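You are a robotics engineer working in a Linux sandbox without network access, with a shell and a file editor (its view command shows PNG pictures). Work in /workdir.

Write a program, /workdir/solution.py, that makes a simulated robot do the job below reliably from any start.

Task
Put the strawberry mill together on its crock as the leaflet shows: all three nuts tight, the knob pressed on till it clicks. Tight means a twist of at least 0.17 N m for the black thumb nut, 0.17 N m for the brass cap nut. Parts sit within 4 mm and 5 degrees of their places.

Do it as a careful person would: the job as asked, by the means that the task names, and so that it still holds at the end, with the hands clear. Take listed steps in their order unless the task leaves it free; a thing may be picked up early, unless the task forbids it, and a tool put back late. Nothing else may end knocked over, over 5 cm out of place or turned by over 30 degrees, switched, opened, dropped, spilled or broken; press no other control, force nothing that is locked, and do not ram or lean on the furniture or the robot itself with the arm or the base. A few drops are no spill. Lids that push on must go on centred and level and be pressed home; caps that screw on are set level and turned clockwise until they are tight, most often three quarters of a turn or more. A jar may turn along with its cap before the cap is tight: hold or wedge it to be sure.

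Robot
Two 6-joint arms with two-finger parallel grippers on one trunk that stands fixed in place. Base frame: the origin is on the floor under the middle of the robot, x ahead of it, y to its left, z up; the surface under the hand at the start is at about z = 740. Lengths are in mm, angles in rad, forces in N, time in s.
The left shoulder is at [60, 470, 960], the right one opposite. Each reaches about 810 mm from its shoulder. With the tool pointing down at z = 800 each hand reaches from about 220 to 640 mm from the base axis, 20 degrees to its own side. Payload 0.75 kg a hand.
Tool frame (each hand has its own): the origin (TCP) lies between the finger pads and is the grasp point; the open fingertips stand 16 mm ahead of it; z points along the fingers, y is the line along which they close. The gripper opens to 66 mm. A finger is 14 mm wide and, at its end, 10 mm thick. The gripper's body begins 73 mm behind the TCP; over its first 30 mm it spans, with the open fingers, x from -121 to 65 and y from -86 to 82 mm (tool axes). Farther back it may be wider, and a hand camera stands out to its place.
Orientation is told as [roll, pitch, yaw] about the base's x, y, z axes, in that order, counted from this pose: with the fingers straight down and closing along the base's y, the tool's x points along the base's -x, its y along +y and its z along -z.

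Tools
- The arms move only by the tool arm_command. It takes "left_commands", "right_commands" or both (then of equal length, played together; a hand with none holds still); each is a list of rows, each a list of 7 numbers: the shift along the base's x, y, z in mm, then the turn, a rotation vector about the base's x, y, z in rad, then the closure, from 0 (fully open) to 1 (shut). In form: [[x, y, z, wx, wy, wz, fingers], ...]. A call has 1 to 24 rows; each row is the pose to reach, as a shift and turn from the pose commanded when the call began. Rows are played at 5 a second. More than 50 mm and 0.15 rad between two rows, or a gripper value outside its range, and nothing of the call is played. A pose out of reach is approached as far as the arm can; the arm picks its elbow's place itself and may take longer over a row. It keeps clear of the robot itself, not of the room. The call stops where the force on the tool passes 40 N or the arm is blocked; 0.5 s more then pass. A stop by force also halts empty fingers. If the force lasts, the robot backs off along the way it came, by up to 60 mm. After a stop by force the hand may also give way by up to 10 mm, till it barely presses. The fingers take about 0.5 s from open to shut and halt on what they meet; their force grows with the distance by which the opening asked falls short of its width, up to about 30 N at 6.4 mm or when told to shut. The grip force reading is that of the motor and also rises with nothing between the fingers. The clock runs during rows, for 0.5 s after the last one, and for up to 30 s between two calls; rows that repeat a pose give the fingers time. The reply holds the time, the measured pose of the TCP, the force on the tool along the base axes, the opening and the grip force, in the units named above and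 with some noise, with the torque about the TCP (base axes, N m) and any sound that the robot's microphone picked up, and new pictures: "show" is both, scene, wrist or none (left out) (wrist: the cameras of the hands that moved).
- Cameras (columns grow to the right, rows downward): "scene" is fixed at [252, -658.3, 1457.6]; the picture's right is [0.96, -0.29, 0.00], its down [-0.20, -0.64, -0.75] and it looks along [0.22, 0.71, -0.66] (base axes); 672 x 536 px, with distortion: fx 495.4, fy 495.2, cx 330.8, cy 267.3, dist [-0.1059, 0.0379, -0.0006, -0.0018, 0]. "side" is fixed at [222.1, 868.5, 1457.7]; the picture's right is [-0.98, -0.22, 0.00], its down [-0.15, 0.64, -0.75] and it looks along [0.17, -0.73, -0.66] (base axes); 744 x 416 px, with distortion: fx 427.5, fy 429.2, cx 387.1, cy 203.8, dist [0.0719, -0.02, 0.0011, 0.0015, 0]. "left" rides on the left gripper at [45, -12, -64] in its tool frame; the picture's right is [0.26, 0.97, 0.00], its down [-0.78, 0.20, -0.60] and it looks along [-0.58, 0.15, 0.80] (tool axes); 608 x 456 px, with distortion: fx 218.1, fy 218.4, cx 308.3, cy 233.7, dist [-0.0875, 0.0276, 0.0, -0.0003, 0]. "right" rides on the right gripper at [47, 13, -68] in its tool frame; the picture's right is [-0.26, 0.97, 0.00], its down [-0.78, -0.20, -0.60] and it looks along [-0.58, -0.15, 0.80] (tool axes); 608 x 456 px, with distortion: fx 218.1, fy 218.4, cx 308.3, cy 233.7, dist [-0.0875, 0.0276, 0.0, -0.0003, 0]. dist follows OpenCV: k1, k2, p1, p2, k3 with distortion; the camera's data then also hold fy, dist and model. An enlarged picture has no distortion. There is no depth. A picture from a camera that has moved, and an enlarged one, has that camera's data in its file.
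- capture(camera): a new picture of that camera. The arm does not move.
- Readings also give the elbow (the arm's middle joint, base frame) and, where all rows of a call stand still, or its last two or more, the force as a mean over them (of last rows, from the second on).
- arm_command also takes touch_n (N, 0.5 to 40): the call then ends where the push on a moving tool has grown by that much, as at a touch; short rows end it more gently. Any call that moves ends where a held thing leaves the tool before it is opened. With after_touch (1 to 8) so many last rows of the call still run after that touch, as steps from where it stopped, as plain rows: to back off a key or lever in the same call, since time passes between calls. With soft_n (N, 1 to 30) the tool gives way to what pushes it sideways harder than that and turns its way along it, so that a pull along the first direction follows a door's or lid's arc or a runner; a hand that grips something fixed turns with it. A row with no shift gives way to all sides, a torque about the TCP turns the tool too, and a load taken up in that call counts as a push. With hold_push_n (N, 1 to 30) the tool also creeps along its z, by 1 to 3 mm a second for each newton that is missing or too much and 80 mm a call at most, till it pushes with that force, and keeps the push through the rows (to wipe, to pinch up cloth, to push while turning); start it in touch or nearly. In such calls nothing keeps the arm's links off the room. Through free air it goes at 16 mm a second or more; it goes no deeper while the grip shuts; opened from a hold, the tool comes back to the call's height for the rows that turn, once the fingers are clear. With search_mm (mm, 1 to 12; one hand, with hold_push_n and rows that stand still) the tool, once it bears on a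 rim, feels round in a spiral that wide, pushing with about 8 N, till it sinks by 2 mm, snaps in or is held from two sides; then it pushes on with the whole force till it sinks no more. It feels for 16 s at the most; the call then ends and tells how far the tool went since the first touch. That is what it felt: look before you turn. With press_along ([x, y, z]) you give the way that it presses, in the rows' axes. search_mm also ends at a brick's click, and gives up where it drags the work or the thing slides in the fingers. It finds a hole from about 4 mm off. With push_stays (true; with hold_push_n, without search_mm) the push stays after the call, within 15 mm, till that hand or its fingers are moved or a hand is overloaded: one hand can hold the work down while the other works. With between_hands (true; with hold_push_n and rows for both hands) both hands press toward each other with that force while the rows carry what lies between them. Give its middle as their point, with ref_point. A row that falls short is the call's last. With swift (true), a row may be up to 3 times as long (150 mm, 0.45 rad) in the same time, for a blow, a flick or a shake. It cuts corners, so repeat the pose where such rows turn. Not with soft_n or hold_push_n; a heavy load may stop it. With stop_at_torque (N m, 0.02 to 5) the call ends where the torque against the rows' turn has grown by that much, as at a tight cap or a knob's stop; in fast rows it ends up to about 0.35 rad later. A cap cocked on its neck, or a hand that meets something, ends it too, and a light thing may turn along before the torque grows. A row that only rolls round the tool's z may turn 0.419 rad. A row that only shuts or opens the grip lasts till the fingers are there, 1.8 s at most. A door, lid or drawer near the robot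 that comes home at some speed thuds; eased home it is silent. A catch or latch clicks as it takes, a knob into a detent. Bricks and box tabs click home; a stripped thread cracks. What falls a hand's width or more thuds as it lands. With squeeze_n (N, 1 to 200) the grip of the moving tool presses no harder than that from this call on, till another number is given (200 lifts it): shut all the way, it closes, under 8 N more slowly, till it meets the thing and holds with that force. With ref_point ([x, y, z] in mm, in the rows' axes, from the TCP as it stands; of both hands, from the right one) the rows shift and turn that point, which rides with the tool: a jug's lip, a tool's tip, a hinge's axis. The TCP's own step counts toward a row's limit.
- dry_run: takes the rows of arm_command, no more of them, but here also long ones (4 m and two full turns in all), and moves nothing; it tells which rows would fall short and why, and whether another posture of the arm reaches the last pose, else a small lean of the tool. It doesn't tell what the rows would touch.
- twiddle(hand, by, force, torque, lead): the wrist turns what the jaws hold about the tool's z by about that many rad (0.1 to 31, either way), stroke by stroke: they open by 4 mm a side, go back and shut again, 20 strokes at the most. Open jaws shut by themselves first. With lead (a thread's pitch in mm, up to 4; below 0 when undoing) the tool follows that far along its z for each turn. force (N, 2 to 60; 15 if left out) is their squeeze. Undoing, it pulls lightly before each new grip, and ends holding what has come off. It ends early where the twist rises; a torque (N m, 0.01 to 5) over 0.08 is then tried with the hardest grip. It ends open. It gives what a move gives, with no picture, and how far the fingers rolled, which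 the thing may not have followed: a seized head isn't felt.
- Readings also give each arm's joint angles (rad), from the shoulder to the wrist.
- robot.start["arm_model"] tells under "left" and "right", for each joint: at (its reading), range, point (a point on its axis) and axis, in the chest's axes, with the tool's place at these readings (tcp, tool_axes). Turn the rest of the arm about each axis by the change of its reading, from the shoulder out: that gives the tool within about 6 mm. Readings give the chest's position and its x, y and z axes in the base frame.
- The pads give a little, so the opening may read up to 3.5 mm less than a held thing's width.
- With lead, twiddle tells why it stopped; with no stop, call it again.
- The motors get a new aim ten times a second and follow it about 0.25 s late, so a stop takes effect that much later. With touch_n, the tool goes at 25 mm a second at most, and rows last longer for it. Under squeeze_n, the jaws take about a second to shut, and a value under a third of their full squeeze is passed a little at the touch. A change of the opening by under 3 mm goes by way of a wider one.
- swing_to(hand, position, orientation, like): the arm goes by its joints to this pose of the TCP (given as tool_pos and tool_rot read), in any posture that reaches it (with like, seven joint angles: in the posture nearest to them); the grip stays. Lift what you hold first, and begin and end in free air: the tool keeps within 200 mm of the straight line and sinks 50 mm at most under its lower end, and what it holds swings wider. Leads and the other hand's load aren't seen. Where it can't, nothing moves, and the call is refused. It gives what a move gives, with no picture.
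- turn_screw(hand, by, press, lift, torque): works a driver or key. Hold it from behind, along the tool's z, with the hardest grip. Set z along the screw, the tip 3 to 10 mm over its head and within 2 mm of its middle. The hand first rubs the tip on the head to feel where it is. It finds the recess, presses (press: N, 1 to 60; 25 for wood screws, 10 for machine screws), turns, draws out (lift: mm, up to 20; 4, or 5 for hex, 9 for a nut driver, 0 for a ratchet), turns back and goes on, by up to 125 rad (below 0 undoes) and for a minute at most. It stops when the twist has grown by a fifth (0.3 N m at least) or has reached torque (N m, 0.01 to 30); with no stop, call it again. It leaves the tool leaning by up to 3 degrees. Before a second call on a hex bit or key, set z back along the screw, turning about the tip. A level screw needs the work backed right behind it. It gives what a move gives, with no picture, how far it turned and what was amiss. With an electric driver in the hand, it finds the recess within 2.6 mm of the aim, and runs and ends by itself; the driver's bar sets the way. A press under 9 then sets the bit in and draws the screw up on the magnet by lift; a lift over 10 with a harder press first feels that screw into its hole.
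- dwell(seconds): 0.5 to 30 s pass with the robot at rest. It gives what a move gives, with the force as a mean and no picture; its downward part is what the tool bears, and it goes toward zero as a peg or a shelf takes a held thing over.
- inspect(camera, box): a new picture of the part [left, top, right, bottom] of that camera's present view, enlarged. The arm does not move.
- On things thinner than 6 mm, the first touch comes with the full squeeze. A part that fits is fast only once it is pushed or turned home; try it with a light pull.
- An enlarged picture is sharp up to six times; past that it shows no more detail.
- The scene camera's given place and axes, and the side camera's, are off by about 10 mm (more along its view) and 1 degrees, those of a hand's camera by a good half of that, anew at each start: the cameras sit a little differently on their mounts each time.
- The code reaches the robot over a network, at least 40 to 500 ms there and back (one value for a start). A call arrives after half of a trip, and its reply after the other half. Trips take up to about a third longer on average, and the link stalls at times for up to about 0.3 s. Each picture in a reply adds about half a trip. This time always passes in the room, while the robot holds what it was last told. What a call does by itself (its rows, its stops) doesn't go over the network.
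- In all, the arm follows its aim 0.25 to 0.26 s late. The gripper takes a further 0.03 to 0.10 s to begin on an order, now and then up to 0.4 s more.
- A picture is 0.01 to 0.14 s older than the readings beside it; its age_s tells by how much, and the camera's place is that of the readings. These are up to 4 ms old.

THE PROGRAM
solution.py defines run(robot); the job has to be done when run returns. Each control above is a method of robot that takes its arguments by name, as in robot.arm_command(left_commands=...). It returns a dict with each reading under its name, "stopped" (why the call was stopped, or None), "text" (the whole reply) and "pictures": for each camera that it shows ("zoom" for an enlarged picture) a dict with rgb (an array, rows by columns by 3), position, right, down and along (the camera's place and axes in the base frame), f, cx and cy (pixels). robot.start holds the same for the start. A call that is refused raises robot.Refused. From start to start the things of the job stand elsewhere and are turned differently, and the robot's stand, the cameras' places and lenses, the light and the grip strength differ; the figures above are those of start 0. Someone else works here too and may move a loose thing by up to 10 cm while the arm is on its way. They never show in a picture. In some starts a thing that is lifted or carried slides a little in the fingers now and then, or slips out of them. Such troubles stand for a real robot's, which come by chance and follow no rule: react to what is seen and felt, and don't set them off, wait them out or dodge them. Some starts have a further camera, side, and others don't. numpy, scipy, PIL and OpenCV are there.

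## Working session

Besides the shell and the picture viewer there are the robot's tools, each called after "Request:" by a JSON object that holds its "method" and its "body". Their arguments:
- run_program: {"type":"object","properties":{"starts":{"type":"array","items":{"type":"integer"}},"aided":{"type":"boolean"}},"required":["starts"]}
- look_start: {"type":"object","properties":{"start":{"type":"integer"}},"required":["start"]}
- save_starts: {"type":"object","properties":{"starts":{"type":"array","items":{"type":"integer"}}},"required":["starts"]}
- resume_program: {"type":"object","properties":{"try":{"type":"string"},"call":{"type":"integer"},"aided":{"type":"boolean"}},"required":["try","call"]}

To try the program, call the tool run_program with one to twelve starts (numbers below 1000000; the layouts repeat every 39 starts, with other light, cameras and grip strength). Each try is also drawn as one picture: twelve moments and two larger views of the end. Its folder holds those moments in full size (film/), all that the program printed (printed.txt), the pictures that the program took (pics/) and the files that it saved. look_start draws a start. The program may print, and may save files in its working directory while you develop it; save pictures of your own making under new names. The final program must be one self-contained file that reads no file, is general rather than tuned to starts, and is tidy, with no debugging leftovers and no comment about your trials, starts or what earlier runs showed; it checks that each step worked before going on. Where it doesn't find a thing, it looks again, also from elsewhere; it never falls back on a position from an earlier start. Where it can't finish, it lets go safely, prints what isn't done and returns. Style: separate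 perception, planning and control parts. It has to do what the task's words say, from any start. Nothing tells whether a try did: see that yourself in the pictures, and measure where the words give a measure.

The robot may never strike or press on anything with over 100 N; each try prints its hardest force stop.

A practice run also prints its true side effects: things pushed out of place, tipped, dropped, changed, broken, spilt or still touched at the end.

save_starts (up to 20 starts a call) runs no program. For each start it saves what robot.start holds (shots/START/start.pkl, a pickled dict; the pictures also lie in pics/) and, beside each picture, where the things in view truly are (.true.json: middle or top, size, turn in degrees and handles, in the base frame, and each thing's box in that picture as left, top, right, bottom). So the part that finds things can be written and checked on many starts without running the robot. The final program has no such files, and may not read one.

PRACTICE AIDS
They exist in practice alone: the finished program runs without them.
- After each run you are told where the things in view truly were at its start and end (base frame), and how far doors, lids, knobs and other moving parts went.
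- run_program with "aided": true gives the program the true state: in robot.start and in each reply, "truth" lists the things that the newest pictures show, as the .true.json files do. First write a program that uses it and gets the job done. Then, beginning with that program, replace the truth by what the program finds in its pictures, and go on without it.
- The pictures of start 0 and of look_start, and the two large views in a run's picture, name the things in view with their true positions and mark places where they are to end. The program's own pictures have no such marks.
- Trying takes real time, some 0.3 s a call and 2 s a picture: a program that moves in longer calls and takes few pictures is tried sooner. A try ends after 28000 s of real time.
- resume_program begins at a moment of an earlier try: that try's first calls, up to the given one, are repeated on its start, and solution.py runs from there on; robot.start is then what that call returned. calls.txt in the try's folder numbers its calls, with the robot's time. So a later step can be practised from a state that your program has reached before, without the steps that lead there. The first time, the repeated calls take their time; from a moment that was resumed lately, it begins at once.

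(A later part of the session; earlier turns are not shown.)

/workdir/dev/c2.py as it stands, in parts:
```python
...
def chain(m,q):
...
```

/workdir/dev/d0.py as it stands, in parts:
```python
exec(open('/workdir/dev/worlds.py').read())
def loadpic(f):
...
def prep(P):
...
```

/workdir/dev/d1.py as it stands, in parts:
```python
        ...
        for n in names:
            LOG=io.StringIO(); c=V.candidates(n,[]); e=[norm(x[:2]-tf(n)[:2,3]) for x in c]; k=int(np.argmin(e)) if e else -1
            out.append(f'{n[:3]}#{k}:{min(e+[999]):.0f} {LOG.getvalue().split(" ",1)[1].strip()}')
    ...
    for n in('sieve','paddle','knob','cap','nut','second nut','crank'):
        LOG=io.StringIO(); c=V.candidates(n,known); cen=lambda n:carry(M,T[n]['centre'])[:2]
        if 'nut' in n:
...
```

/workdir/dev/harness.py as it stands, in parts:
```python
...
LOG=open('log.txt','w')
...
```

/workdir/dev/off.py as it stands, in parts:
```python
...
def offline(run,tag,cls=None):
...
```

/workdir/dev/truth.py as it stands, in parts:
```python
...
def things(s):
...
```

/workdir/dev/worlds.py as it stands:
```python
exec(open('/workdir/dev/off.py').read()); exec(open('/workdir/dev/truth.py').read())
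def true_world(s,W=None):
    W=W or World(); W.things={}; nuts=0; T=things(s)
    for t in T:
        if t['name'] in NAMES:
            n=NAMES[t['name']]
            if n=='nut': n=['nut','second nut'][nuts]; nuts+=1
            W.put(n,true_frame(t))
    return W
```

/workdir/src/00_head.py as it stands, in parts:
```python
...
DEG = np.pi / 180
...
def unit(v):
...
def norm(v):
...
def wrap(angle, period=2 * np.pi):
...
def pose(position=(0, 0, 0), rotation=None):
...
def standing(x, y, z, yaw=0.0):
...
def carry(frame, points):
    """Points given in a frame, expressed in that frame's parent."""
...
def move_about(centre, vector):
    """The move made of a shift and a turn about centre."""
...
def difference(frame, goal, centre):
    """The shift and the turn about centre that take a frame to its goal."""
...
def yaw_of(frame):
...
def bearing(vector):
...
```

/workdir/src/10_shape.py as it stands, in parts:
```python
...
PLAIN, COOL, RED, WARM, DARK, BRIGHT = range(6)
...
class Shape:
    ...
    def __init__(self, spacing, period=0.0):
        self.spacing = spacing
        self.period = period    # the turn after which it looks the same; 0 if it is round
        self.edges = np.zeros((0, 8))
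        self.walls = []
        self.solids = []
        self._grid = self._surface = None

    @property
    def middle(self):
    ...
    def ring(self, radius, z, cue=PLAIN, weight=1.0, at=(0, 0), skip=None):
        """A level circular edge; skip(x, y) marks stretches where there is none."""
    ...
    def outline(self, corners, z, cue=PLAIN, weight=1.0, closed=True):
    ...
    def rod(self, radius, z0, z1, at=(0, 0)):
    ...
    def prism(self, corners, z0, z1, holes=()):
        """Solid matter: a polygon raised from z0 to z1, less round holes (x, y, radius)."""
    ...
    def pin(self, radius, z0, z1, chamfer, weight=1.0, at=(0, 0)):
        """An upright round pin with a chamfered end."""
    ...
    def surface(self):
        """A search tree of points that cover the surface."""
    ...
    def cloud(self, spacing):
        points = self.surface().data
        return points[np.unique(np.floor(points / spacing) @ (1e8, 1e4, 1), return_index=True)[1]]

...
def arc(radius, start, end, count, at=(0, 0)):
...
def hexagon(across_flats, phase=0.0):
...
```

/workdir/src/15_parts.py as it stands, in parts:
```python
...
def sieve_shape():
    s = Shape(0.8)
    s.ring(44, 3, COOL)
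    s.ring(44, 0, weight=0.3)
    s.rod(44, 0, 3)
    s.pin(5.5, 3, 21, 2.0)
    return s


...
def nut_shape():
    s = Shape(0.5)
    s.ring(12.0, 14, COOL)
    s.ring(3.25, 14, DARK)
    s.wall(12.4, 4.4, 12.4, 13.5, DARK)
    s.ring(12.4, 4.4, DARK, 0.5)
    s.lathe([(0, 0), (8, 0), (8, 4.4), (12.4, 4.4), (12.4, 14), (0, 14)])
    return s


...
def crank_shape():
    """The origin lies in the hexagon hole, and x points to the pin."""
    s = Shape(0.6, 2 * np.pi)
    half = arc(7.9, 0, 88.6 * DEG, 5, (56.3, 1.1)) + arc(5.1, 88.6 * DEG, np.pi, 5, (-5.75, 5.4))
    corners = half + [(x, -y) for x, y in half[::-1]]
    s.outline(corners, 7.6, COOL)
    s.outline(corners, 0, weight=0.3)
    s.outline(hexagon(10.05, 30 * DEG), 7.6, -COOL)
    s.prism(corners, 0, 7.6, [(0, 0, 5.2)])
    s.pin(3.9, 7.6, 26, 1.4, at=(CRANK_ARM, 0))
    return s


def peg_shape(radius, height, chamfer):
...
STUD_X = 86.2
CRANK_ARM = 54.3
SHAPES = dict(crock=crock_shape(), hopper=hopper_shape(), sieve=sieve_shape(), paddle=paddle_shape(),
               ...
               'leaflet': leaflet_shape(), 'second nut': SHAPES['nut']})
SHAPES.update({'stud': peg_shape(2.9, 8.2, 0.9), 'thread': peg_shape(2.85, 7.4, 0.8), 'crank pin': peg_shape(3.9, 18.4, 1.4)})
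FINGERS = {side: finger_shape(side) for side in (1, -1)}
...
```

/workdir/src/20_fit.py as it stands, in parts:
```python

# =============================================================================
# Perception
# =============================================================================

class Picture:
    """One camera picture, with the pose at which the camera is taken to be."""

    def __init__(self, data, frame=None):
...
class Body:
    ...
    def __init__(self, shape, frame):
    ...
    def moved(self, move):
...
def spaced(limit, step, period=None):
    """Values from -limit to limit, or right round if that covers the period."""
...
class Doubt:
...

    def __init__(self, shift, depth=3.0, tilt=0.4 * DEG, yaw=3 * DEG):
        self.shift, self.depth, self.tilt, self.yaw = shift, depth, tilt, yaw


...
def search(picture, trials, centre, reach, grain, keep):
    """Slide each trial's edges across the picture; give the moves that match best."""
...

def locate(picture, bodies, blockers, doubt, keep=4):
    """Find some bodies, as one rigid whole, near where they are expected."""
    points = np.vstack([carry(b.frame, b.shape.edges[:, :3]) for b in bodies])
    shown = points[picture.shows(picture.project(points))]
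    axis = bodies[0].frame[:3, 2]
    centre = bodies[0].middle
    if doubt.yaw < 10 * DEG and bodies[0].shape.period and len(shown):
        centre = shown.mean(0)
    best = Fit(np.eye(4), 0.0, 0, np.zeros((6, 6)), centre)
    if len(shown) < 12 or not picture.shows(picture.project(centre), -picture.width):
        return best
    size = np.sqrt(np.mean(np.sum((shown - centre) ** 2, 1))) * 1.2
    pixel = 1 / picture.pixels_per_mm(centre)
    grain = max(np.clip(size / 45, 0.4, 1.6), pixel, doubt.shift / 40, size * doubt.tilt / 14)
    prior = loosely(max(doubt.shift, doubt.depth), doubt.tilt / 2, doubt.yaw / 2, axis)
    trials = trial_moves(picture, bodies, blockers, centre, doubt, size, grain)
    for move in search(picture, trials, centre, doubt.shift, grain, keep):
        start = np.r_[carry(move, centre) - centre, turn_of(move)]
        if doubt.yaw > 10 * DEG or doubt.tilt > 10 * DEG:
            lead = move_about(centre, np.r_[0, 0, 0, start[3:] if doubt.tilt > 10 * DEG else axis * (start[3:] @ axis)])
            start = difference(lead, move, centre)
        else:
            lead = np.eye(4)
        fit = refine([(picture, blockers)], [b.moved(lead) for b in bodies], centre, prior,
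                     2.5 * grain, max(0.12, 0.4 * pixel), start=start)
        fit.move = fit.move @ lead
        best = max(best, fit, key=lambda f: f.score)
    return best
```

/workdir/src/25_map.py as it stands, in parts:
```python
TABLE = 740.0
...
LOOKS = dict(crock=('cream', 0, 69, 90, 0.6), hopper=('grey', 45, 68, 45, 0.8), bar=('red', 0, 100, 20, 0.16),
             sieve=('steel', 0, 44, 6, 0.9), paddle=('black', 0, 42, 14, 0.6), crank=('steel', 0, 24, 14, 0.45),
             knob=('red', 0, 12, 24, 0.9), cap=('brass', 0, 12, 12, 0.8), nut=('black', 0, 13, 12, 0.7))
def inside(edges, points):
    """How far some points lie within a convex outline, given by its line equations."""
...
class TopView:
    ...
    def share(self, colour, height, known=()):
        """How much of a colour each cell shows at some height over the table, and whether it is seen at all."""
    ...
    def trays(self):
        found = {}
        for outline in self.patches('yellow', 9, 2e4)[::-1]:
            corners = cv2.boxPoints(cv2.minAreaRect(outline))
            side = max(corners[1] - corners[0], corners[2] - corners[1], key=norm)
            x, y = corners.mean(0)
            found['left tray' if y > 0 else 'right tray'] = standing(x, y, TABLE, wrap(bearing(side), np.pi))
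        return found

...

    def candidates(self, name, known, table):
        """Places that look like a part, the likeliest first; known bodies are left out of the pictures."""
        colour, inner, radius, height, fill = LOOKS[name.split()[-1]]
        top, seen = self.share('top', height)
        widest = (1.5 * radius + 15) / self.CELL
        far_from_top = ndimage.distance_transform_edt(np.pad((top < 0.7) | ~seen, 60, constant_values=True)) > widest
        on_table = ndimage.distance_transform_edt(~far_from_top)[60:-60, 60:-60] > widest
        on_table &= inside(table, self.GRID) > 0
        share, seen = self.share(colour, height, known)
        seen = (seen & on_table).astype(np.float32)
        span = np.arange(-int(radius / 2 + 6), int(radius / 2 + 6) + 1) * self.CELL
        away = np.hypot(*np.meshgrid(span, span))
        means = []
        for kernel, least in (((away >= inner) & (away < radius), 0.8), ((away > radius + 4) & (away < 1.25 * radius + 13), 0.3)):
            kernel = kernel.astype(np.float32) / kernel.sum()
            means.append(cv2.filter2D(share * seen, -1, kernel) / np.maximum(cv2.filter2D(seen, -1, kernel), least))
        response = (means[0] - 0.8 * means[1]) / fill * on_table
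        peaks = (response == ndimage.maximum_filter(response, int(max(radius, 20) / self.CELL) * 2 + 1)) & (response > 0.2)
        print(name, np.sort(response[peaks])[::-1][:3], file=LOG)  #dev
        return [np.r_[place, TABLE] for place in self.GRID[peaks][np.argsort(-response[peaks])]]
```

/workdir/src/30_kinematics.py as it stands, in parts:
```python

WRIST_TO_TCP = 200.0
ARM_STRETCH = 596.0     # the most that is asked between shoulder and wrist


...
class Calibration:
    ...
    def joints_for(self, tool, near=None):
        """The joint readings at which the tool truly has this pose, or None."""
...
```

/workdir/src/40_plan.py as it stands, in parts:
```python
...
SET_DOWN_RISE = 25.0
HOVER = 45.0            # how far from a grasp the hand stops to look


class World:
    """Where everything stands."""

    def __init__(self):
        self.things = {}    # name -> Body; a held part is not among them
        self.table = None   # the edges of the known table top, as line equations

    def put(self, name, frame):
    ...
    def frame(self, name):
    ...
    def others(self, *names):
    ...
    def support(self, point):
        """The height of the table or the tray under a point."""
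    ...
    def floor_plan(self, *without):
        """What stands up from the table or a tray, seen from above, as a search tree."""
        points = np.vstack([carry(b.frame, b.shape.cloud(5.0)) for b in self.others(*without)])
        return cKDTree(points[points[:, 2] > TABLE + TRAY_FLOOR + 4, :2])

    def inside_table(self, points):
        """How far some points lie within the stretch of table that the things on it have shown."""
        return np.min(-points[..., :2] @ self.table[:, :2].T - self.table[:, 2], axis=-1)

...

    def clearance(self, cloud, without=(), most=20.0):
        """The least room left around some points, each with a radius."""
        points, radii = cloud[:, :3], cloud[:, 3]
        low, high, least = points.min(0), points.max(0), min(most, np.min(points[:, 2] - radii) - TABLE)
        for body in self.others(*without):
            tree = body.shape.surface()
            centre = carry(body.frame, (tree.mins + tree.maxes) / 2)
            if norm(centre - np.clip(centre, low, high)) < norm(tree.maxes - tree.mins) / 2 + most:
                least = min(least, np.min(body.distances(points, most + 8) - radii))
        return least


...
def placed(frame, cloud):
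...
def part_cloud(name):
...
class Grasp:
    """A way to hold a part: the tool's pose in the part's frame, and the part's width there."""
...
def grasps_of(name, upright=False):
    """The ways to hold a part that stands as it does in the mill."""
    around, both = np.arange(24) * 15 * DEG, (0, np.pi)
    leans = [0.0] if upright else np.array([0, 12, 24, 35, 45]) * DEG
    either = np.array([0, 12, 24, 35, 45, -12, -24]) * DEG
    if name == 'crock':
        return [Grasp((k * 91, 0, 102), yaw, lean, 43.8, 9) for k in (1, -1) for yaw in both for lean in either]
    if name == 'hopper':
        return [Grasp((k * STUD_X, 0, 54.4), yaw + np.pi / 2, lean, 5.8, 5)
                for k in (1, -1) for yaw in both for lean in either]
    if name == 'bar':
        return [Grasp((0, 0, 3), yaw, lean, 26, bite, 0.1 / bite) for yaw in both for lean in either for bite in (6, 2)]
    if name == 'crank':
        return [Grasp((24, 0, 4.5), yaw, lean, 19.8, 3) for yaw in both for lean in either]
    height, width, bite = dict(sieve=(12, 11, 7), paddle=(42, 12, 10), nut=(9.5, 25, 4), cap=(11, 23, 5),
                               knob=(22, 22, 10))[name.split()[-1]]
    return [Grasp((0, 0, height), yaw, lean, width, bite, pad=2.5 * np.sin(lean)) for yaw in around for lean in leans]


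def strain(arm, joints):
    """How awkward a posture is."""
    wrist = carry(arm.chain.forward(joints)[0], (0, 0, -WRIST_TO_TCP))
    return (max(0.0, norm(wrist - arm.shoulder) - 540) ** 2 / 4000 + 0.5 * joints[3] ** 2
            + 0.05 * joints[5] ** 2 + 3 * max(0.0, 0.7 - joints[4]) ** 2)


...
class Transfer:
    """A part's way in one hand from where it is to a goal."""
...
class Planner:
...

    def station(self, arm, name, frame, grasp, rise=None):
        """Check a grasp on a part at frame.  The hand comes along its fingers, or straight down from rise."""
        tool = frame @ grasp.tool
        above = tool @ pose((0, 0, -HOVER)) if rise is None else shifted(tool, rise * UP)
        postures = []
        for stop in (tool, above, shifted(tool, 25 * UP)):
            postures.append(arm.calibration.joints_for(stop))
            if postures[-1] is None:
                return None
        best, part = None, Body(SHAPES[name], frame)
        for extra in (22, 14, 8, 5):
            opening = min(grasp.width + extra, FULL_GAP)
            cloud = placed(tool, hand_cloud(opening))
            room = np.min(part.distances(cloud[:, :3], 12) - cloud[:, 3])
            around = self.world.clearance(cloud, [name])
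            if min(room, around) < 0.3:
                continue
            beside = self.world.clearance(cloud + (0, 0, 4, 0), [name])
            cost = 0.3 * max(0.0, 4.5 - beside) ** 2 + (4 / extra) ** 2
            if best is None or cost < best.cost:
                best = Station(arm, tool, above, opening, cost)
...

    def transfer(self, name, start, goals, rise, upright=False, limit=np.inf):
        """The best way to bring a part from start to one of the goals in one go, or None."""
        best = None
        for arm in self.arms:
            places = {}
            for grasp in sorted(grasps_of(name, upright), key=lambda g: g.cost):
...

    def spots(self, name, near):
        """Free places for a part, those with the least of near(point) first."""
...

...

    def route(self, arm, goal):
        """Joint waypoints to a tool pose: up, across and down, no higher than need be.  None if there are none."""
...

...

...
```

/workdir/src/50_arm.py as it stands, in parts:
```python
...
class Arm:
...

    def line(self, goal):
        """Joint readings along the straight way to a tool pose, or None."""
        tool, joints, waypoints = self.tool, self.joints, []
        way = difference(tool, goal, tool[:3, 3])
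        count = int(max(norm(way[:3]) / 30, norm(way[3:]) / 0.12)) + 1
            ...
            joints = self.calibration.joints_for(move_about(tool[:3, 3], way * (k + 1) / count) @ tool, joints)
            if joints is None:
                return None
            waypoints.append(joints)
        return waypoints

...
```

View /workdir/view/a.png

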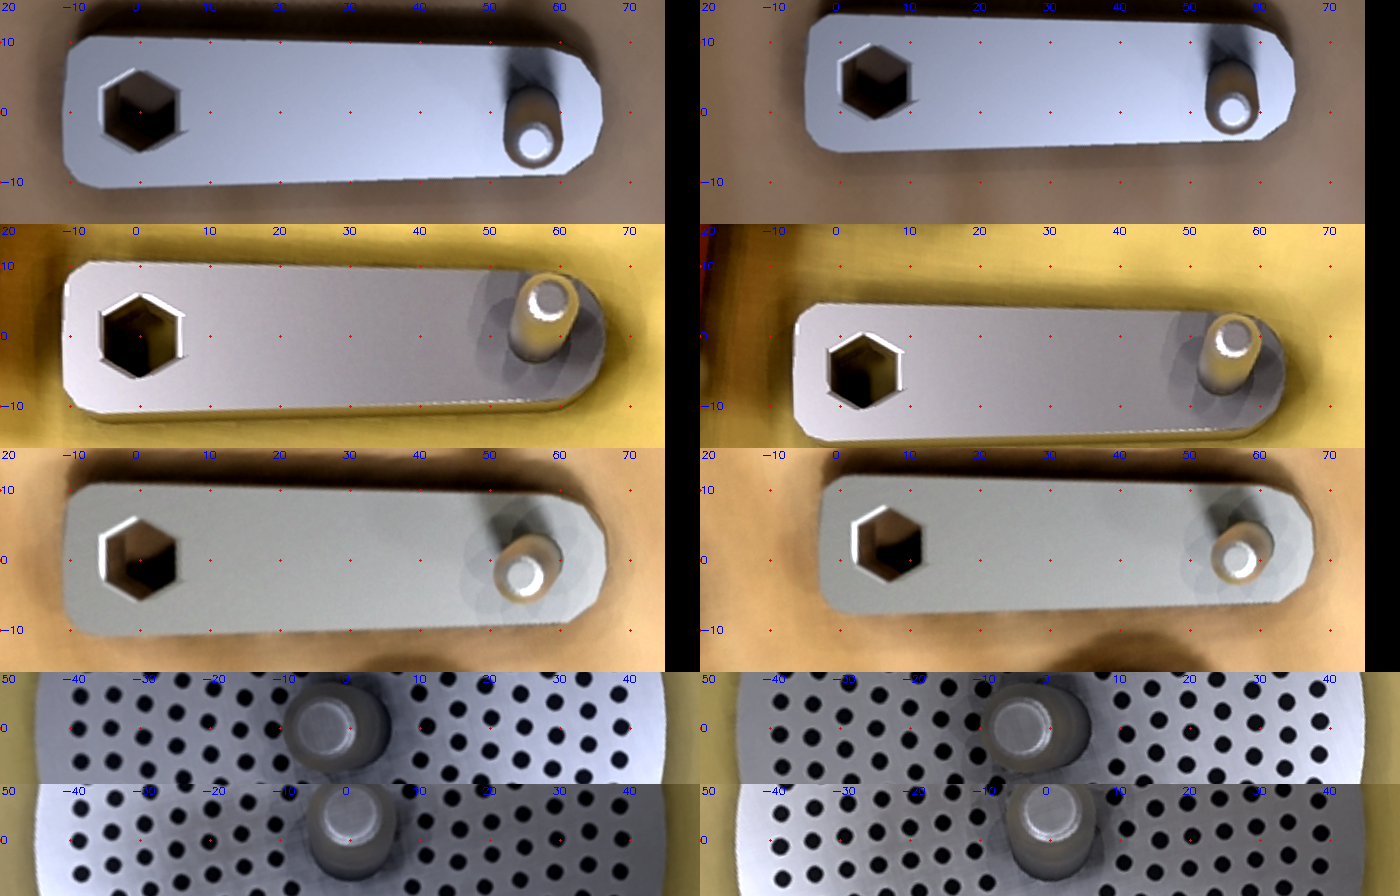

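```bash
cd /workdir; python - <<'E'
s=open('src/15_parts.py').read()
s=s.replace('''    half = arc(7.9, 0, 88.6 * DEG, 5, (56.3, 1.1)) + arc(5.1, 88.6 * DEG, np.pi, 5, (-5.75, 5.4))''','''    half = arc(8.1, 0, 88.6 * DEG, 5, (58.0, 1.1)) + arc(5.25, 88.6 * DEG, np.pi, 5, (-5.9, 5.6))''')
s=s.replace("s.outline(corners, 7.6, COOL)","s.outline(corners, 8, COOL)").replace("hexagon(10.05, 30 * DEG), 7.6,","hexagon(10.35, 30 * DEG), 8,")
s=s.replace("s.prism(corners, 0, 7.6, [(0, 0, 5.2)])","s.prism(corners, 0, 8, [(0, 0, 5.4)])").replace("s.pin(3.9, 7.6, 26, 1.4,","s.pin(4.0, 8, 26, 1.7,")
s=s.replace("CRANK_ARM = 54.3","CRANK_ARM = 56.0").replace("peg_shape(3.9, 18.4, 1.4)","peg_shape(4.0, 18, 1.7)")
s=s.replace("s.ring(44, 3, COOL)","s.ring(45, 3, COOL)").replace("s.ring(44, 0, weight","s.ring(45, 0, weight").replace("s.rod(44, 0, 3)","s.rod(45, 0, 3)").replace("s.pin(5.5, 3, 21, 2.0)","s.pin(5.6, 3, 21, 2.0)")
s=s.replace("s.ring(12.0, 14, COOL)","s.ring(12.1, 14, COOL)")
open('src/15_parts.py','w').write(s)
s=open('src/25_map.py').read()
s=s.replace('''        top, seen = self.share('top', height)
''','''        top, seen = self.share('top', height, known)
''').replace("np.pad((top < 0.7) | ~seen, 60, constant_values=True)","np.pad((top < 0.7) & seen, 60, constant_values=True)")
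open('src/25_map.py','w').write(s)
s=open('dev/d1.py').read().replace("candidates(n,[])","candidates(n,[],tb)").replace("candidates(n,known)","candidates(n,known,tb)")
open('dev/d1.py','w').write(s)
E
python dev/d1.py > /tmp/d1.txt & for f in e5 e6 e7 e8 e11; do echo "## $f"; cat dev/$f.py | cut -c1-230; done; wait; cut -c1-190 /tmp/d1.txt | grep -v "lt \["
```

```text
## e5
exec(open('/workdir/dev/e1.py').read().split('def main')[0])
def trial(job,A,label,g,opening,sway=0,lift=(12,30,50,70)):
    W=job.world; F=W.frame('hopper'); G=F@g.tool; 
    G=turned_about(G,carry(G,(0,0,12)),turn(G[:3,0]*sway))
    A.set_gap(opening); job.travel(A,shifted(G,40*UP))
    fit=job.sight(A,[W.things['hopper']],Doubt(20,6,2*DEG,12*DEG)); F2=levelled('hopper',fit.move@F); G=F2@inverse(F)@G; W.put('hopper',F2)
    A.settle(G,within=1,height=0.8); e=(difference(A.tool,G,G[:3,3])*SIX).round(1)
    A.set_gap(0); log('==',label,e,A.gap,A.reading('finger_force'))
    T=A.tool
    for h in lift:
        ok=A.glide(shifted(T,h*UP),step=8); p=A.photograph(); log(h,A.gap,truths('hopper'),A.reading('contact_force'),A.reading('ft_torque'))
        if not ok: break
    cv2.imwrite(f'fit{REC.count():04d}_x.jpg',overlay(p,text=label))
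    if ok: A.glide(T,step=6)
    A.set_gap(opening); A.glide(shifted(A.tool,40*UP))
def main(robot):
    job=begin(robot,Workshop,('009_start0','towed')); W=job.world; A=job.left
    W.put('crock',standing(438,152,740,146*DEG))
    trial(job,A,'rim6',Grasp((0,-62.85,46),0,0,10,6),30)
    trial(job,A,'rim14',Grasp((0,-62.85,42),0,0,10,7),34)
    trial(job,A,'earwidth',Grasp((76,0,46),0,0,26,8),44)
    trial(job,A,'ear-wall',Grasp((78,0,47),np.pi/2,0,43,6),66)
    trial(job,A,'stud',Grasp((86.2,0,55),np.pi/2,0,6,5),26)
## e6
def main(robot):
    job=begin(robot,Workshop,('016_start0','paddle')); W=job.world; W.note_table()
    for A in job.arms: A.friction=Friction()
    W.put('sieve',W.frame('paddle')@pose((0,0,-3)))
    job.mill=['crock','hopper','sieve','paddle']
    A,goal,place=fetch(job,'bar',36); snapshot(job,'bar_above')
    log(truths())
    A.settle(shifted(goal,28*UP)@inverse(A.grip),A.grip[:3,3],1); log(err(A,goal))
    job.check_grip(A,Doubt(3,2,2*DEG,2*DEG)); goal=mill_look(job,A,['hopper'],Doubt(4,3,1*DEG,2*DEG))@goal
    mill_look(job,A,['paddle'],Doubt(3,2,1*DEG,2*DEG)); log('shaft',carry(inverse(goal)@W.frame('paddle'),(0,0,60)))
    A.settle(shifted(goal,25*UP)@inverse(A.grip),A.grip[:3,3],0.5); log(err(A,goal))
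    job.lower(A,goal,3); snapshot(job,'bar_down')
    job.check_grip(A,Doubt(3,2,2*DEG,2*DEG)); log(truths(['bar','hopper','paddle']))
    side_shot('side',goal[:3,3],50); side_shot('scene',goal[:3,3],56)
## e7
def main(robot):
    job=begin(robot,Workshop,('021_start0','bar')); W=job.world; W.put('bar',goals_for(job,'bar')[0])
    def state(s): log(s,err(A,goal),A.reading('contact_force'),A.reading('ft_torque'),A.gap)
    A,goal,place=fetch(job,'nut',24,True)
    goal=approach(job,A,goal,12,['hopper','bar']); snapshot(job,'nut_above')
    job.lower(A,goal,3); snapshot(job,'nut_down'); job.check_grip(A,Doubt(3,2,2*DEG,2*DEG)); log(truths('nut'))
    side_shot('side',goal[:3,3],36)
    for k in range(4):
        r=A.link.call('twiddle',hand=A.side,by=6.28,force=20,torque=0.25,lead=1.0); A.take_readings(); log(brief(r)); state('twiddled')
        p=A.photograph(goal[:3,3]+np.array([[25,25,25],[-25,-25,-5],[25,-25,0],[-25,25,0]])); cv2.imwrite(f'fit{REC.count():04d}_x.jpg',overlay(p)); log(truths(['nut','crock']))
## e8
def main(robot):
    job=begin(robot,Workshop,('022_start0','nut_down')); W=job.world; A=job.left; goal=job.goal
    def state(s): log(s,err(A,goal),'F',A.reading('contact_force'),'T',A.reading('ft_torque'),A.gap,'roll',A.joints[5],'lead',(A.friction.lead*1000).round(0))
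    def look():
        p=A.photograph(goal[:3,3]+np.array([[25,25,25],[-25,-25,-5],[25,-25,0],[-25,25,0]])); cv2.imwrite(f'fit{REC.count():04d}_x.jpg',overlay(p)); log(truths(['nut','crock','bar','hopper']))
    state('start'); c=A.tool
    for dx,dy in((1.5,0),(0,1.5),(-1.5,0),(0,-1.5),(0,0)):
        G=shifted(c,(dx,dy,0)); G[2,3]=A.tool[2,3]-1
        A.glide(G,step=8,free=False,force=-4*UP); state(f'wiggle {dx} {dy}')
    look()
    def roll(by,press=3):
        A.follow([A.joints+[0,0,0,0,0,by]],force=-press*UP,free=False,step=40)
    while A.joints[5]>-2.5: roll(-0.4); state('roll')
    look(); side_shot('side',goal[:3,3],30)
    for k in range(7):
        A.ease(); A.set_gap(36); state('open')
        A.follow([A.joints+[0,0,0,0,0,2.85-A.joints[5]]],free=False); state('back')
        A.set_gap(0); state('shut'); tight=False
        for j in range(8):
            roll(-0.7); state('roll')
            if A.friction.lead[5]<-0.04: tight=True; break
        look()
        if tight: break
    side_shot('side',goal[:3,3],30)
## e11
def main(robot):
    job=begin(robot,Workshop,('025_start0','tight')); W=job.world; A=job.left; goal=job.goal
    def state(s):
        F=carry(A.tool,(0,0,16)); A.photograph(goal[:3,3]+np.array([[25,25,25],[-25,-25,-5],[25,-25,0],[-25,25,0]]))
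        log(s,(F-goal[:3,3]).round(1),'F',A.reading('contact_force').round(0),'Tz',A.reading('ft_torque')[2],A.gap,A.reading('finger_force'),'roll',round(A.joints[5]/DEG,1),'lead',round(A.friction.lead[5]*1000),[(t[0][0],t[1][:2],
    def roll(by,**k):
        change=np.zeros(6); change[5]=by; return A.send([change],free=False,**k)
    state('start')
    for k in range(10): roll(-0.03); state('roll')
    for k in range(6): roll(-0.1); state('roll')
    roll(0.06); state('undo')
    A.ease(); A.set_gap(40); state('open')
    nut=levelled('nut',pose(goal[:3,3]+(1.9,.8,0))); fit=job.sight(A,[Body(SHAPES['nut'],nut)],Doubt(15,3,1*DEG)); nut=levelled('nut',fit.move@nut)
    R=turn_between(A.tool[:3,2],-UP)@A.tool[:3,:3]; A.settle(pose(nut[:3,3]+(3+16)*UP,R),within=1,height=1); A.set_gap(0); state('deep')
    for k in range(8): roll(-0.04); state('roll')
    A.ease(); A.set_gap(40); state('open'); A.glide(shifted(A.tool,40*UP)); snapshot(job,'one')
031_start1 hop#3:7 [0.71 0.64 0.53] cro#0:11 [1.16 0.54 0.49] bar#0:8 [1.07 0.27] cro#0:22 [0.76 0.71 0.55]
     eve#0:0 [1.06 0.29 0.28] dle#0:2 [0.89] nob#0:1 [1.04] cap#0:1 [1.12] nut#0:0 [1.04 0.97 0.39] nut#0:2 [0.97 0.39 0.3 ] ank#0:9 [1.11 0.29 0.27] 12
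031_start2 hop#0:11 [0.66 0.59 0.51] cro#0:9 [1.05 0.39 0.38] bar#0:36 [1.08 0.22 0.22] cro#1:49 [0.95 0.89 0.69]
     eve#0:2 [1.11 0.33 0.26] dle#0:2 [0.96 0.24] nob#0:1 [0.95] cap#0:2 [0.89 0.55 0.37] nut#0:2 [0.98 0.87 0.38] nut#0:0 [0.87 0.38 0.37] ank#0:11 [1.02 0.74 0.5 ] 13
031_start3 hop#2:4 [0.64 0.64 0.58] cro#0:10 [1.04 0.89 0.78] bar#0:17 [1.07 0.27 0.23] cro#1:5 [0.98 0.71 0.54]
     eve#0:1 [1.1  0.35] dle#0:2 [0.91] nob#0:1 [0.99] cap#0:1 [1.14] nut#0:2 [1.   0.94 0.36] nut#0:1 [0.94 0.36 0.28] ank#1:10 [1.14 0.98] 11
031_start4 hop#0:17 [0.76 0.72 0.61] cro#0:24 [0.72 0.46 0.37] bar#0:10 [0.92 0.92 0.92] cro#0:22 [0.83 0.79 0.34]
     eve#0:0 [1.1  0.35 0.25] dle#0:2 [1.03 0.27] nob#0:5 [0.81] cap#0:1 [0.91] nut#0:0 [1.13 1.07] nut#0:2 [1.07] ank#0:15 [1.12 0.45 0.41] 11
031_start6 hop#1:14 [0.6  0.58 0.56] cro#0:5 [1.28 0.81 0.67] bar#0:17 [1.08 0.35 0.35] cro#1:11 [0.92 0.9  0.81]
     eve#0:2 [1.07 0.27 0.27] dle#0:1 [0.88] nob#0:3 [0.86] cap#0:2 [1.06] nut#0:2 [0.9  0.85 0.36] nut#0:1 [0.85 0.36 0.28] ank#0:10 [1.01 0.31 0.26] 11
031_start7 hop#2:35 [0.73 0.59 0.56] cro#0:27 [1.27 0.46 0.44] bar#0:17 [0.99] cro#0:27 [0.95 0.47 0.35]
     eve#0:3 [1.1  0.27 0.24] dle#0:3 [0.96] nob#0:1 [1.05] cap#0:3 [0.9] nut#0:1 [1.09 1.02 0.42] nut#0:2 [1.02 0.42 0.39] ank#0:4 [1.01] 11
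031_start8 hop#1:11 [0.59 0.54 0.48] cro#0:48 [1.03 0.59 0.52] bar#0:11 [1.05 0.3  0.25] cro#0:17 [0.94 0.67 0.65]
     eve#0:2 [1.11 0.27 0.21] dle#0:3 [0.91 0.31 0.24] nob#0:2 [0.95] cap#0:1 [1.14] nut#0:3 [0.93 0.87 0.86] nut#0:2 [0.87 0.86 0.46] ank#0:4 [0.98 0.45 0.35] 10
031_start10 hop#1:27 [0.72 0.65 0.61] cro#0:23 [1.17 0.91 0.67] bar#0:7 [1.06 0.39] cro#0:36 [0.95 0.74 0.71]
     eve#0:1 [1.1  0.21] dle#0:2 [0.9] nob#0:2 [0.95] cap#0:1 [1.14] nut#0:0 [0.99 0.95 0.23] nut#0:2 [0.95 0.23] ank#0:13 [0.44 0.38 0.32] 9
031_start11 hop#0:17 [0.68 0.66 0.63] cro#0:25 [1.24 0.52 0.47] bar#0:24 [1.05 0.24] cro#0:89 [0.92 0.65 0.54]
     eve#0:3 [1.11 0.29 0.23] dle#0:1 [0.98] nob#0:2 [0.99] cap#0:1 [1.16] nut#0:2 [1.08 1.01 0.41] nut#0:2 [1.01 0.41 0.38] ank#0:10 [1.06 0.36 0.22] 9
031_start13 hop#2:25 [0.58 0.56 0.52] cro#0:17 [1.2  0.9  0.81] bar#0:27 [1.08 0.22 0.21] cro#2:20 [0.9  0.88 0.86]
     eve#0:3 [1.1  0.25 0.25] dle#0:2 [0.83] nob#0:2 [0.96] cap#0:3 [1.17 0.45 0.38] nut#0:2 [0.83 0.73 0.34] nut#0:2 [0.73 0.34 0.34] ank#0:12 [0.94 0.69] 10
031_start14 hop#0:22 [0.68 0.62 0.45] cro#0:37 [1.22 0.69 0.53] bar#0:12 [1.08 0.29] cro#0:18 [1.08 0.74 0.54]
     eve#0:1 [1.1  0.25 0.21] dle#0:1 [0.9] nob#0:2 [0.95] cap#0:1 [1.13] nut#0:3 [0.93 0.79 0.34] nut#0:1 [0.79 0.34 0.34] ank#0:1 [0.95 0.3  0.28] 10
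031_start16 hop#0:14 [0.67 0.6  0.55] cro#0:41 [1.04 0.55 0.49] bar#0:11 [1.08] cro#0:15 [0.88 0.65 0.63]
     eve#0:2 [1.1  0.24 0.21] dle#0:1 [0.96 0.27 0.21] nob#0:3 [1.03] cap#0:4 [1.18] nut#0:3 [1.05 0.96 0.54] nut#0:2 [0.96 0.54 0.49] ank#0:3 [0.84 0.28 0.23] 9
```

```bash
cd /workdir; python - <<'E'
import re
def sub(f,a,b,n=1):
    s=open(f).read(); assert a in s,(f,a); open(f,'w').write(s.replace(a,b) if n==0 else s.replace(a,b,n))
# --- fit: a pivot for the search
sub('src/20_fit.py','''    def __init__(self, shift, depth=3.0, tilt=0.4 * DEG, yaw=3 * DEG):
        self.shift, self.depth, self.tilt, self.yaw = shift, depth, tilt, yaw
''','''    def __init__(self, shift, depth=3.0, tilt=0.4 * DEG, yaw=3 * DEG, pivot=None):
        self.shift, self.depth, self.tilt, self.yaw, self.pivot = shift, depth, tilt, yaw, pivot
''')
sub('src/20_fit.py','''    centre = bodies[0].middle
    if doubt.yaw''','''    centre = bodies[0].middle if doubt.pivot is None else doubt.pivot
    if doubt.yaw''')
sub('src/20_fit.py','''    for move in search(picture, trials, centre, doubt.shift, grain, keep):''','''    for move in search(picture, trials, centre, doubt.shift, grain, 8 if doubt.tilt > 10 * DEG else 4):''')
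sub('src/20_fit.py','def locate(picture, bodies, blockers, doubt, keep=4):','def locate(picture, bodies, blockers, doubt):')
sub('src/30_kinematics.py','''

WRIST_TO_TCP = 200.0''','''

# =============================================================================
# The arms' kinematics, and their calibration from pictures
# =============================================================================

WRIST_TO_TCP = 200.0''')
sub('src/25_map.py',"def candidates(self, name, known, table):","def candidates(self, name, known, table, lift=0.0):")
sub('src/25_map.py',"self.share('top', height, known)\n        widest","self.share('top', height + lift, known)\n        widest")
sub('src/25_map.py',"self.share(colour, height, known)\n        seen = (seen","self.share(colour, height + lift, known)\n        seen = (seen")
sub('src/25_map.py',"        print(name, np.sort(response[peaks])[::-1][:3], file=LOG)  #dev\n","        print('candidates', name, np.sort(response[peaks])[::-1][:3], self.GRID[peaks][np.argsort(-response[peaks])][:3].tolist(), file=LOG)  #dev\n")
# --- plan
s=open('src/40_plan.py').read()
a=s.index("    def inside_table("); b=s.index("    def clearance(")
s=s[:a]+'''    def move(self, names, move):
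        for name in names:
            self.things[name] = self.things[name].moved(move)

'''+s[b:]
s=s.replace("self.table = None   # the edges of the known table top, as line equations","self.table = None   # the edges of the table top, as line equations")
s=s.replace('''        return [Grasp((24, 0, 4.5), yaw, lean, 19.8, 3) for yaw in both for lean in either]''','''        return ([Grasp((26, 0, 4.5), yaw, lean, 20.2, 3) for yaw in both for lean in either]
                + [Grasp((CRANK_ARM, 0, 17), yaw, lean, 8, 6, 2.5, 0) for yaw in around[::2] for lean in leans[:4]])''')
s=s.replace("3 * max(0.0, 0.7 - joints[4]) ** 2)","3 * max(0.0, 0.7 - abs(joints[4])) ** 2)")
s=s.replace("def transfer(self, name, start, goals, rise, upright=False, limit=np.inf):","def transfer(self, name, start, goals, rise, upright=False, limit=np.inf, arms=None):")
s=s.replace('''        best = None
        for arm in self.arms:
            places = {}''','''        best = None
        for arm in arms or self.arms:
            places = {}''')
a=s.index("    def spots("); b=s.index("    def route(")
s=s[:a]+'''    def nearest(self, point):
        return min(self.arms, key=lambda arm: norm(point - arm.shoulder))

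    def spots(self, name, arms, avoid):
        """Free places for a part, each in all its turns; first those that suit the arms and are far from some points."""
        world, footprint = self.world, part_cloud(name)[::7, :3]
        plan, avoid = world.floor_plan(name), cKDTree(np.array(avoid)[:, :2])
        grid = np.stack(np.meshgrid(np.arange(200, 700, 10), np.arange(-600, 600, 10), TABLE), -1).reshape(-1, 3)
        grid = grid[(inside(world.table, grid) > 35) & (plan.query(grid[:, :2])[0] > 28)]
        away = avoid.query(grid[:, :2])[0] - np.linalg.norm(footprint[:, :2], axis=1).max()
        cost = 1.5 * np.maximum(160 - away, 0) + np.maximum(50 - plan.query(grid[:, :2])[0], 0)
        for arm, weight in arms:
            distance = np.linalg.norm((grid - arm.shoulder)[:, :2], axis=1)
            cost = cost + weight * np.maximum(distance - 530, 0) + np.maximum(300 - distance, 0) + 0.02 * distance
        found = []
        for point in grid[away > 90][np.argsort(cost[away > 90])]:
            if all(norm(point - other) > 35 for other in found):
                frames = [standing(*point[:2], world.support(point), yaw) for yaw in np.arange(12) * 30 * DEG]
                frames = [f for f in frames if plan.query(carry(f, footprint)[:, :2])[0].min() > 15
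                          and inside(world.table, carry(f, footprint)).min() > 15]
                if frames:
                    found.append(point)
                    yield frames

    def relay(self, name, goals, rise, upright, limit=np.inf):
        """The first leg of the best way to bring a part to a goal by way of a free spot, or None."""
        start, best = self.world.frame(name), None
        giver, taker = self.nearest(start[:3, 3]), self.nearest(goals[0][:3, 3])
        spots = self.spots(name, [(giver, 1), (taker, 3 if upright else 1)], [self.world.frame('crock')[:3, 3]])
        for count, frames in enumerate(itertools.islice(spots, 10)):
            for choice in [[frame] for frame in frames] if name in ('bar', 'crank') else [frames]:
                second = self.transfer(name, choice[0], goals, rise, upright, limit, [taker])
                first = second and self.transfer(name, start, choice, SET_DOWN_RISE, limit=limit - second.cost)
                if first:
                    best, limit = first, first.cost + second.cost - 0.1
            if best and (count > 1 or limit < 1.5):
                break
        return best

    def next_leg(self, name, goals, rise, upright):
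        """The transfer that takes a part to one of the goals, or else to a spot from where that is easier."""
        direct = self.transfer(name, self.world.frame(name), goals, rise, upright, 6.0)
        if direct and direct.cost < 2.4:
            return direct
        by_spot = self.relay(name, goals, rise, upright, direct.cost + 0.5 if direct else np.inf)
        return by_spot or direct or self.relay(name, goals, rise, False)

    def aside(self, name, taker, avoid):
        """The best way to move a part away from some points, to where an arm can take it later; or None."""
        start, best = self.world.frame(name), None
        spots = self.spots(name, [(self.nearest(start[:3, 3]), 1), (taker, 2)], avoid)
        for frames in itertools.islice(spots, 10):
            best = self.transfer(name, start, frames, SET_DOWN_RISE, limit=best.cost - 1 if best else np.inf) or best
            if best and best.cost < 2.4:
                break
        return best

    def awkwardness(self, places, yaws, steps):
        """How ill a crock at these places and turns suits the screwing that is still to be done."""
        shoulders = np.array([arm.shoulder[:2] for arm in self.arms])

        def reach(points):
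            distance = np.linalg.norm(points[..., None, :] - shoulders, axis=-1).min(-1)
            return (np.maximum(distance - 490, 0) / 50) ** 2 + 0.5 * np.maximum(distance - UPRIGHT_REACH, 0)

        cost = reach(places) + 0 * yaws
        for name, side in (('nut', 1), ('second nut', -1)):
            if name in steps:
                stud = reach(places + side * STUD_X * np.stack([np.cos(yaws), np.sin(yaws)], -1))
                cost = cost + (stud if name == steps[0] else np.minimum(stud, 4))
        if 'cap' in steps:
            holder = shoulders[np.linalg.norm(places[..., None, :] - shoulders, axis=-1).argmax(-1)] - places
            off_bar = np.abs(wrap(np.arctan2(holder[..., 1], holder[..., 0]) - yaws, np.pi))
            cost = cost + (np.maximum(50 * DEG - off_bar, 0) / (20 * DEG)) ** 2
            cost = cost + (np.maximum(np.abs(np.linalg.norm(holder, axis=-1) - 690) - 80, 0) / 40) ** 2
        return cost

    def workplace(self, steps, mill):
        """The best pose to drag the crock to, with the parts in its way; None if it stands well enough."""
        world, start = self.world, self.world.frame('crock')
        here, yaws = start[:2, 3], yaw_of(start) + np.arange(-9, 9) * 10 * DEG
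        small = [name for name in world.things if name in LOOKS or name == 'second nut']
        small = [name for name in small if name not in mill + ['hopper', 'bar']]
        grid = np.stack(np.meshgrid(np.arange(250, 620, 8.0), np.arange(-300, 300, 8.0)), -1).reshape(-1, 2)
        grid = np.vstack([here, grid[inside(world.table, grid) > 78]])
        ways = here + (grid - here)[:, None] * np.linspace(0, 1, 12)[:, None]
        room = world.floor_plan(*mill, *small).query(ways)[0]
        free = room.min(1) >= min(CROCK_RADIUS + 6, room[0, 0] - 1)
        cost = 0.002 * np.linalg.norm(grid - here, axis=1) + (np.maximum(95 - room[:, -1], 0) / 25) ** 2
        blocking = {}
        for name in small:
            gaps = cKDTree(placed(world.frame(name), part_cloud(name))[:, :2]).query(ways)[0]
            blocking[name] = (gaps.min(1) < min(CROCK_RADIUS + 15, gaps[0, 0] - 1)) | (gaps[:, -1] < min(125, gaps[0, 0] - 1))
            cost += blocking[name] * (0.8 + 2 * (gaps[0, 0] < 110))
            cost += 0.3 * (grid[:, 1] * world.frame(name)[1, 3] < 0) * (name in UPRIGHT)
        cost = cost[:, None] + self.awkwardness(grid[:, None], yaws, steps) + 0.3 * np.abs(yaws - yaw_of(start))
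        k, j = np.unravel_index(np.argmin(np.where(free[:, None], cost, np.inf)), cost.shape)
        log('workplace', grid[k], yaws[j] / DEG, cost[k, j], 'now', cost[0, 9], self.awkwardness(grid[k], yaws[j], steps))  #dev
        if cost[0, 9] < cost[k, j] + 1:
            return None
        return standing(*grid[k], start[2, 3], yaws[j]), [name for name in small if blocking[name][k]]

    def drag(self, goal, mill):
        """The hold that takes the crock farthest on its way to a pose, or None."""
        start = self.world.frame('crock')
        way, best = difference(start, goal, start[:3, 3]), None
        for arm, grasp in itertools.product(self.arms, grasps_of('crock')):
            pick = self.station(arm, 'crock', start, grasp, without=mill)
            for share in (1, 0.8, 0.6, 0.4) if pick else ():
                end = move_about(start[:3, 3], share * way) @ start
                place = self.station(arm, 'crock', end, grasp, without=mill)
                if place and arm.line(end @ grasp.tool, start @ grasp.tool):
                    plan = Transfer('crock', grasp, pick, place, end)
                    plan.cost += 8 * (1 - share) - unit(grasp.tool[:2, 3] @ start[:2, :2].T) @ way[:2] / 200
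                    best = plan if best is None or plan.cost < best.cost else best
                    break
        return best

    def crank_holds(self, arm, axis_frame):
        """The turn of the crank at which an arm can best hold it from the side."""
        shaft, bar = axis_frame[:3, 3], yaw_of(self.world.frame('bar'))
        towards = bearing(arm.shoulder - shaft)

        def cost(yaw):
            stops = [standing(*shaft, yaw) @ CRANK_HOLD.tool @ pose((0, 0, -back)) for back in (0, 100)]
            return (abs(wrap(yaw - towards)) + 4 * max(0.0, 55 * DEG - abs(wrap(yaw - bar, np.pi)))
                    + 10 * any(arm.calibration.joints_for(tool) is None for tool in stops))
        return min(towards + spaced(45 * DEG, 5 * DEG), key=cost)

'''+s[b:]
s=s.replace("crank_holds","crank_turn")
s=s.replace("def station(self, arm, name, frame, grasp, rise=None):","def station(self, arm, name, frame, grasp, rise=None, without=()):")
s=s.replace("around = self.world.clearance(cloud, [name])","around = self.world.clearance(cloud, [name, *without])").replace("beside = self.world.clearance(cloud + (0, 0, 4, 0), [name])","beside = self.world.clearance(cloud + (0, 0, 4, 0), [name, *without])")
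s=s.replace("HOVER = 45.0            # how far from a grasp the hand stops to look\n","""HOVER = 45.0            # how far from a grasp the hand stops to look
CROCK_RADIUS = 69.0
UPRIGHT_REACH = 552.0   # how far from its shoulder an upright hand can work on the mill
UPRIGHT = ('nut', 'second nut', 'cap', 'knob')      # the parts that only an upright hand can put on
""")
s=s.replace('''def strain(''','''CRANK_HOLD = Grasp((53, 0, 5.8), np.pi, 80 * DEG, 18.6, 6)


def strain(''')
s=s.replace('''        points = np.vstack([carry(b.frame, b.shape.cloud(5.0)) for b in self.others(*without)])''','''        points = np.vstack([carry(b.frame, b.shape.cloud(5.0)) for b in self.others(*without)])''')
open('src/40_plan.py','w').write(s)
# cache clouds
sub('src/10_shape.py','''        points = self.surface().data
        return points[np.unique(np.floor(points / spacing) @ (1e8, 1e4, 1), return_index=True)[1]]''','''        if spacing not in self._clouds:
            points = self.surface().data
            self._clouds[spacing] = points[np.unique(np.floor(points / spacing) @ (1e8, 1e4, 1), return_index=True)[1]]
        return self._clouds[spacing]''')
sub('src/10_shape.py',"        self._grid = self._surface = None\n","        self._grid = self._surface = None\n        self._clouds = {}\n")
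sub('src/50_arm.py','''    def line(self, goal):
        """Joint readings along the straight way to a tool pose, or None."""
        tool, joints, waypoints = self.tool, self.joints, []
''','''    def line(self, goal, start=None):
        """Joint readings along the straight way to a tool pose, or None."""
        tool, joints = (self.tool, self.joints) if start is None else (start, self.calibration.joints_for(start))
        waypoints = []
''')
sub('src/50_arm.py','''            if joints is None:
                return None
            waypoints.append(joints)''','''            if joints is None or np.any(np.abs(joints - self.chain.limits.mean(1)) > np.ptp(self.chain.limits, axis=1) / 2):
                return None
            waypoints.append(joints)''')
E
cat > dev/p1.py <<'E'
exec(open('/workdir/dev/worlds.py').read())
job=offline('031_start4','cal'); W=job.world; PL=job.planner
for A in job.arms: A.calibration.errors[:]=0
ORDER=['hopper','sieve','paddle','bar','nut','second nut','crank','cap','knob']
_log=log
def log(*a): pass
for s in map(int,sys.argv[1:]):
    true_world(s,W); t=time.process_time()
    if 'right tray' not in W.things: print(s,'no tray'); continue
    fx=W.frame('right tray')[0,3]-210; W.table=np.array([[-1,0,fx],[0,-1,W.frame('right tray')[1,3]-200],[0,1,-800.],[1,0,-1000]])
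    C=W.frame('crock'); out=f'{s} n{len(W.things)} front {fx:.0f} crock {C[:2,3].round()} {yaw_of(C)/DEG:.0f}'
    for k in range(4):
        r=PL.workplace(ORDER,['crock'])
        if r is None: break
        G,blk=r; out+=f' -> {G[:2,3]} {yaw_of(G)/DEG:.0f}'
        for n in blk:
            T=PL.aside(n,PL.nearest(G[:3,3]),np.linspace(W.frame('crock')[:3,3],G[:3,3],8))
            out+=f' [{n} {T and (T.arm.side[0],round(float(T.cost),1))}]'
            if T: W.put(n,T.goal)
        T=PL.drag(G,['crock'])
        if T is None: out+=' NODRAG'; break
        out+=f' {T.arm.side[0]}{T.grasp.lean/DEG:.0f} c{T.cost:.1f}'; W.put('crock',T.goal)
    C=W.frame('crock'); sh=np.array([a.shoulder[:2] for a in job.arms]); d=lambda p:np.linalg.norm(p-sh,axis=1).min().round()
    print(out,'| awk %.1f'%PL.awkwardness(C[:2,3],yaw_of(C),ORDER),d(C[:2,3]),d(carry(C,(86,0,0))[:2]),d(carry(C,(-86,0,0))[:2]),'t%.0f'%(time.process_time()-t),flush=True)
E
python dev/p1.py $(seq 0 13) > /tmp/a.txt 2>&1 & python dev/p1.py $(seq 14 27) > /tmp/b.txt 2>&1; wait; cat /tmp/a.txt /tmp/b.txt | cut -c1-220
```

```text
0 n12 front 223 crock [507.  45.] 165 -> [410. 196.] -165 l0 c-0.4 | awk 0.1 444.0 399.0 501.0 t1
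1 n12 front 295 crock [573.  48.] -13 -> [ 378. -100.] -13 [paddle ('r', 0.1)] [nut ('r', 0.1)] l24 c-0.0 | awk 0.8 488.0 533.0 454.0 t2
2 n12 front 232 crock [545. 156.] 105 -> [394. 220.] 115 [paddle ('l', 0.1)] l0 c-0.4 | awk 0.0 417.0 344.0 495.0 t1
3 n12 front 245 crock [402. -48.] 46 -> [330. -92.] -14 r0 c-0.2 | awk 0.1 465.0 502.0 440.0 t1
4 n12 front 245 crock [504.  98.] 93 -> [354. 180.] 113 l0 c-0.3 | awk 0.0 413.0 335.0 493.0 t1
5 n13 front 249 crock [421. 132.] 130 -> [362. 196.] 130 l0 c-0.4 | awk 0.0 408.0 323.0 493.0 t1
6 n12 front 295 crock [505. -32.] -122 -> [ 378. -116.] 168 [second nut ('r', 0.1)] r0 c-0.5 | awk 0.5 476.0 439.0 524.0 t1
7 n11 front 345 crock [472.  14.] 94 -> [426. 220.] 104 [paddle ('l', 0.1)] l0 c-0.8 | awk 0.4 443.0 383.0 511.0 t1
8 n12 front 345 crock [548. -36.] -29 -> [ 426. -148.] -19 l35 c1.4 | awk 1.1 487.0 535.0 451.0 t0
9 n12 front 277 crock [424.  68.] 160 -> [362. 148.] -170 l0 c-0.3 | awk 0.0 441.0 401.0 494.0 t1
10 n12 front 385 crock [557.   0.] -1 -> [ 466. -116.] -1 [crank ('r', 2.8)] [nut ('r', 0.1)] r24 c0.8 | awk 4.9 539.0 605.0 478.0 t3
11 n11 front 293 crock [505.  28.] 89 -> [378. 196.] 109 l12 c-0.5 | awk 0.1 420.0 348.0 496.0 t1
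12 n13 front 245 crock [369. 162.] -92 -> [346. 180.] -62 l0 c0.0 | awk 0.0 407.0 490.0 326.0 t1
13 n13 front 245 crock [493.  13.] 145 -> [330. 156.] 145 l0 c-0.9 | awk 0.0 414.0 331.0 498.0 t1
14 n12 front 345 crock [556. -97.] 0 -> [ 426. -148.] -20 r12 c-0.3 | awk 1.1 487.0 534.0 453.0 t1
15 n12 front 222 crock [365. -41.] 174 -> [314. -68.] 164 r0 c0.0 | awk 0.3 476.0 459.0 506.0 t1
16 n12 front 345 crock [608. -47.] -167 -> [ 426. -148.] 163 [knob ('r', 0.1)] r24 c-0.2 | awk 1.1 487.0 448.0 538.0 t1
17 n11 front 345 crock [546.  35.] 16 -> [426. 212.] 16 [paddle ('l', 0.1)] l24 c1.1 | awk 0.2 448.0 506.0 399.0 t1
18 n11 front 230 crock [430. 160.] -23 -> [362. 188.] -23 l0 c-0.3 | awk 0.0 413.0 495.0 334.0 t1
19 n11 front 277 crock [463.  19.] -179 -> [362. 164.] -179 l0 c-0.1 | awk 0.0 430.0 376.0 493.0 t1
20 n12 front 345 crock [556. -18.] -165 -> [ 426. -148.] 165 r12 c-0.3 | awk 1.1 487.0 446.0 540.0 t0
21 n11 front 245 crock [374.  60.] 94 -> [330. 108.] 14 l0 c0.1 | awk 0.0 451.0 491.0 426.0 t1
22 n12 front 227 crock [458.  56.] -56 -> [346. 180.] -56 l0 c-0.8 | awk 0.0 407.0 492.0 323.0 t1
23 n11 front 295 crock [517. 172.] 28 -> [410. 212.] 18 l0 c-0.2 | awk 0.1 435.0 490.0 391.0 t1
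24 no tray
25 n12 front 295 crock [559.  -9.] -8 -> [ 378. -100.] -18 [cap ('r', 0.1)] [knob ('r', 0.1)] l24 c0.0 | awk 0.7 488.0 527.0 462.0 t2
26 n11 front 295 crock [529.  15.] 2 -> [378. 156.] 12 l12 c0.0 | awk 0.0 447.0 499.0 406.0 t0
27 n12 front 245 crock [396. -44.] 143 -> [330. -92.] 163 l12 c0.2 | awk 0.0 465.0 445.0 499.0 t1
```

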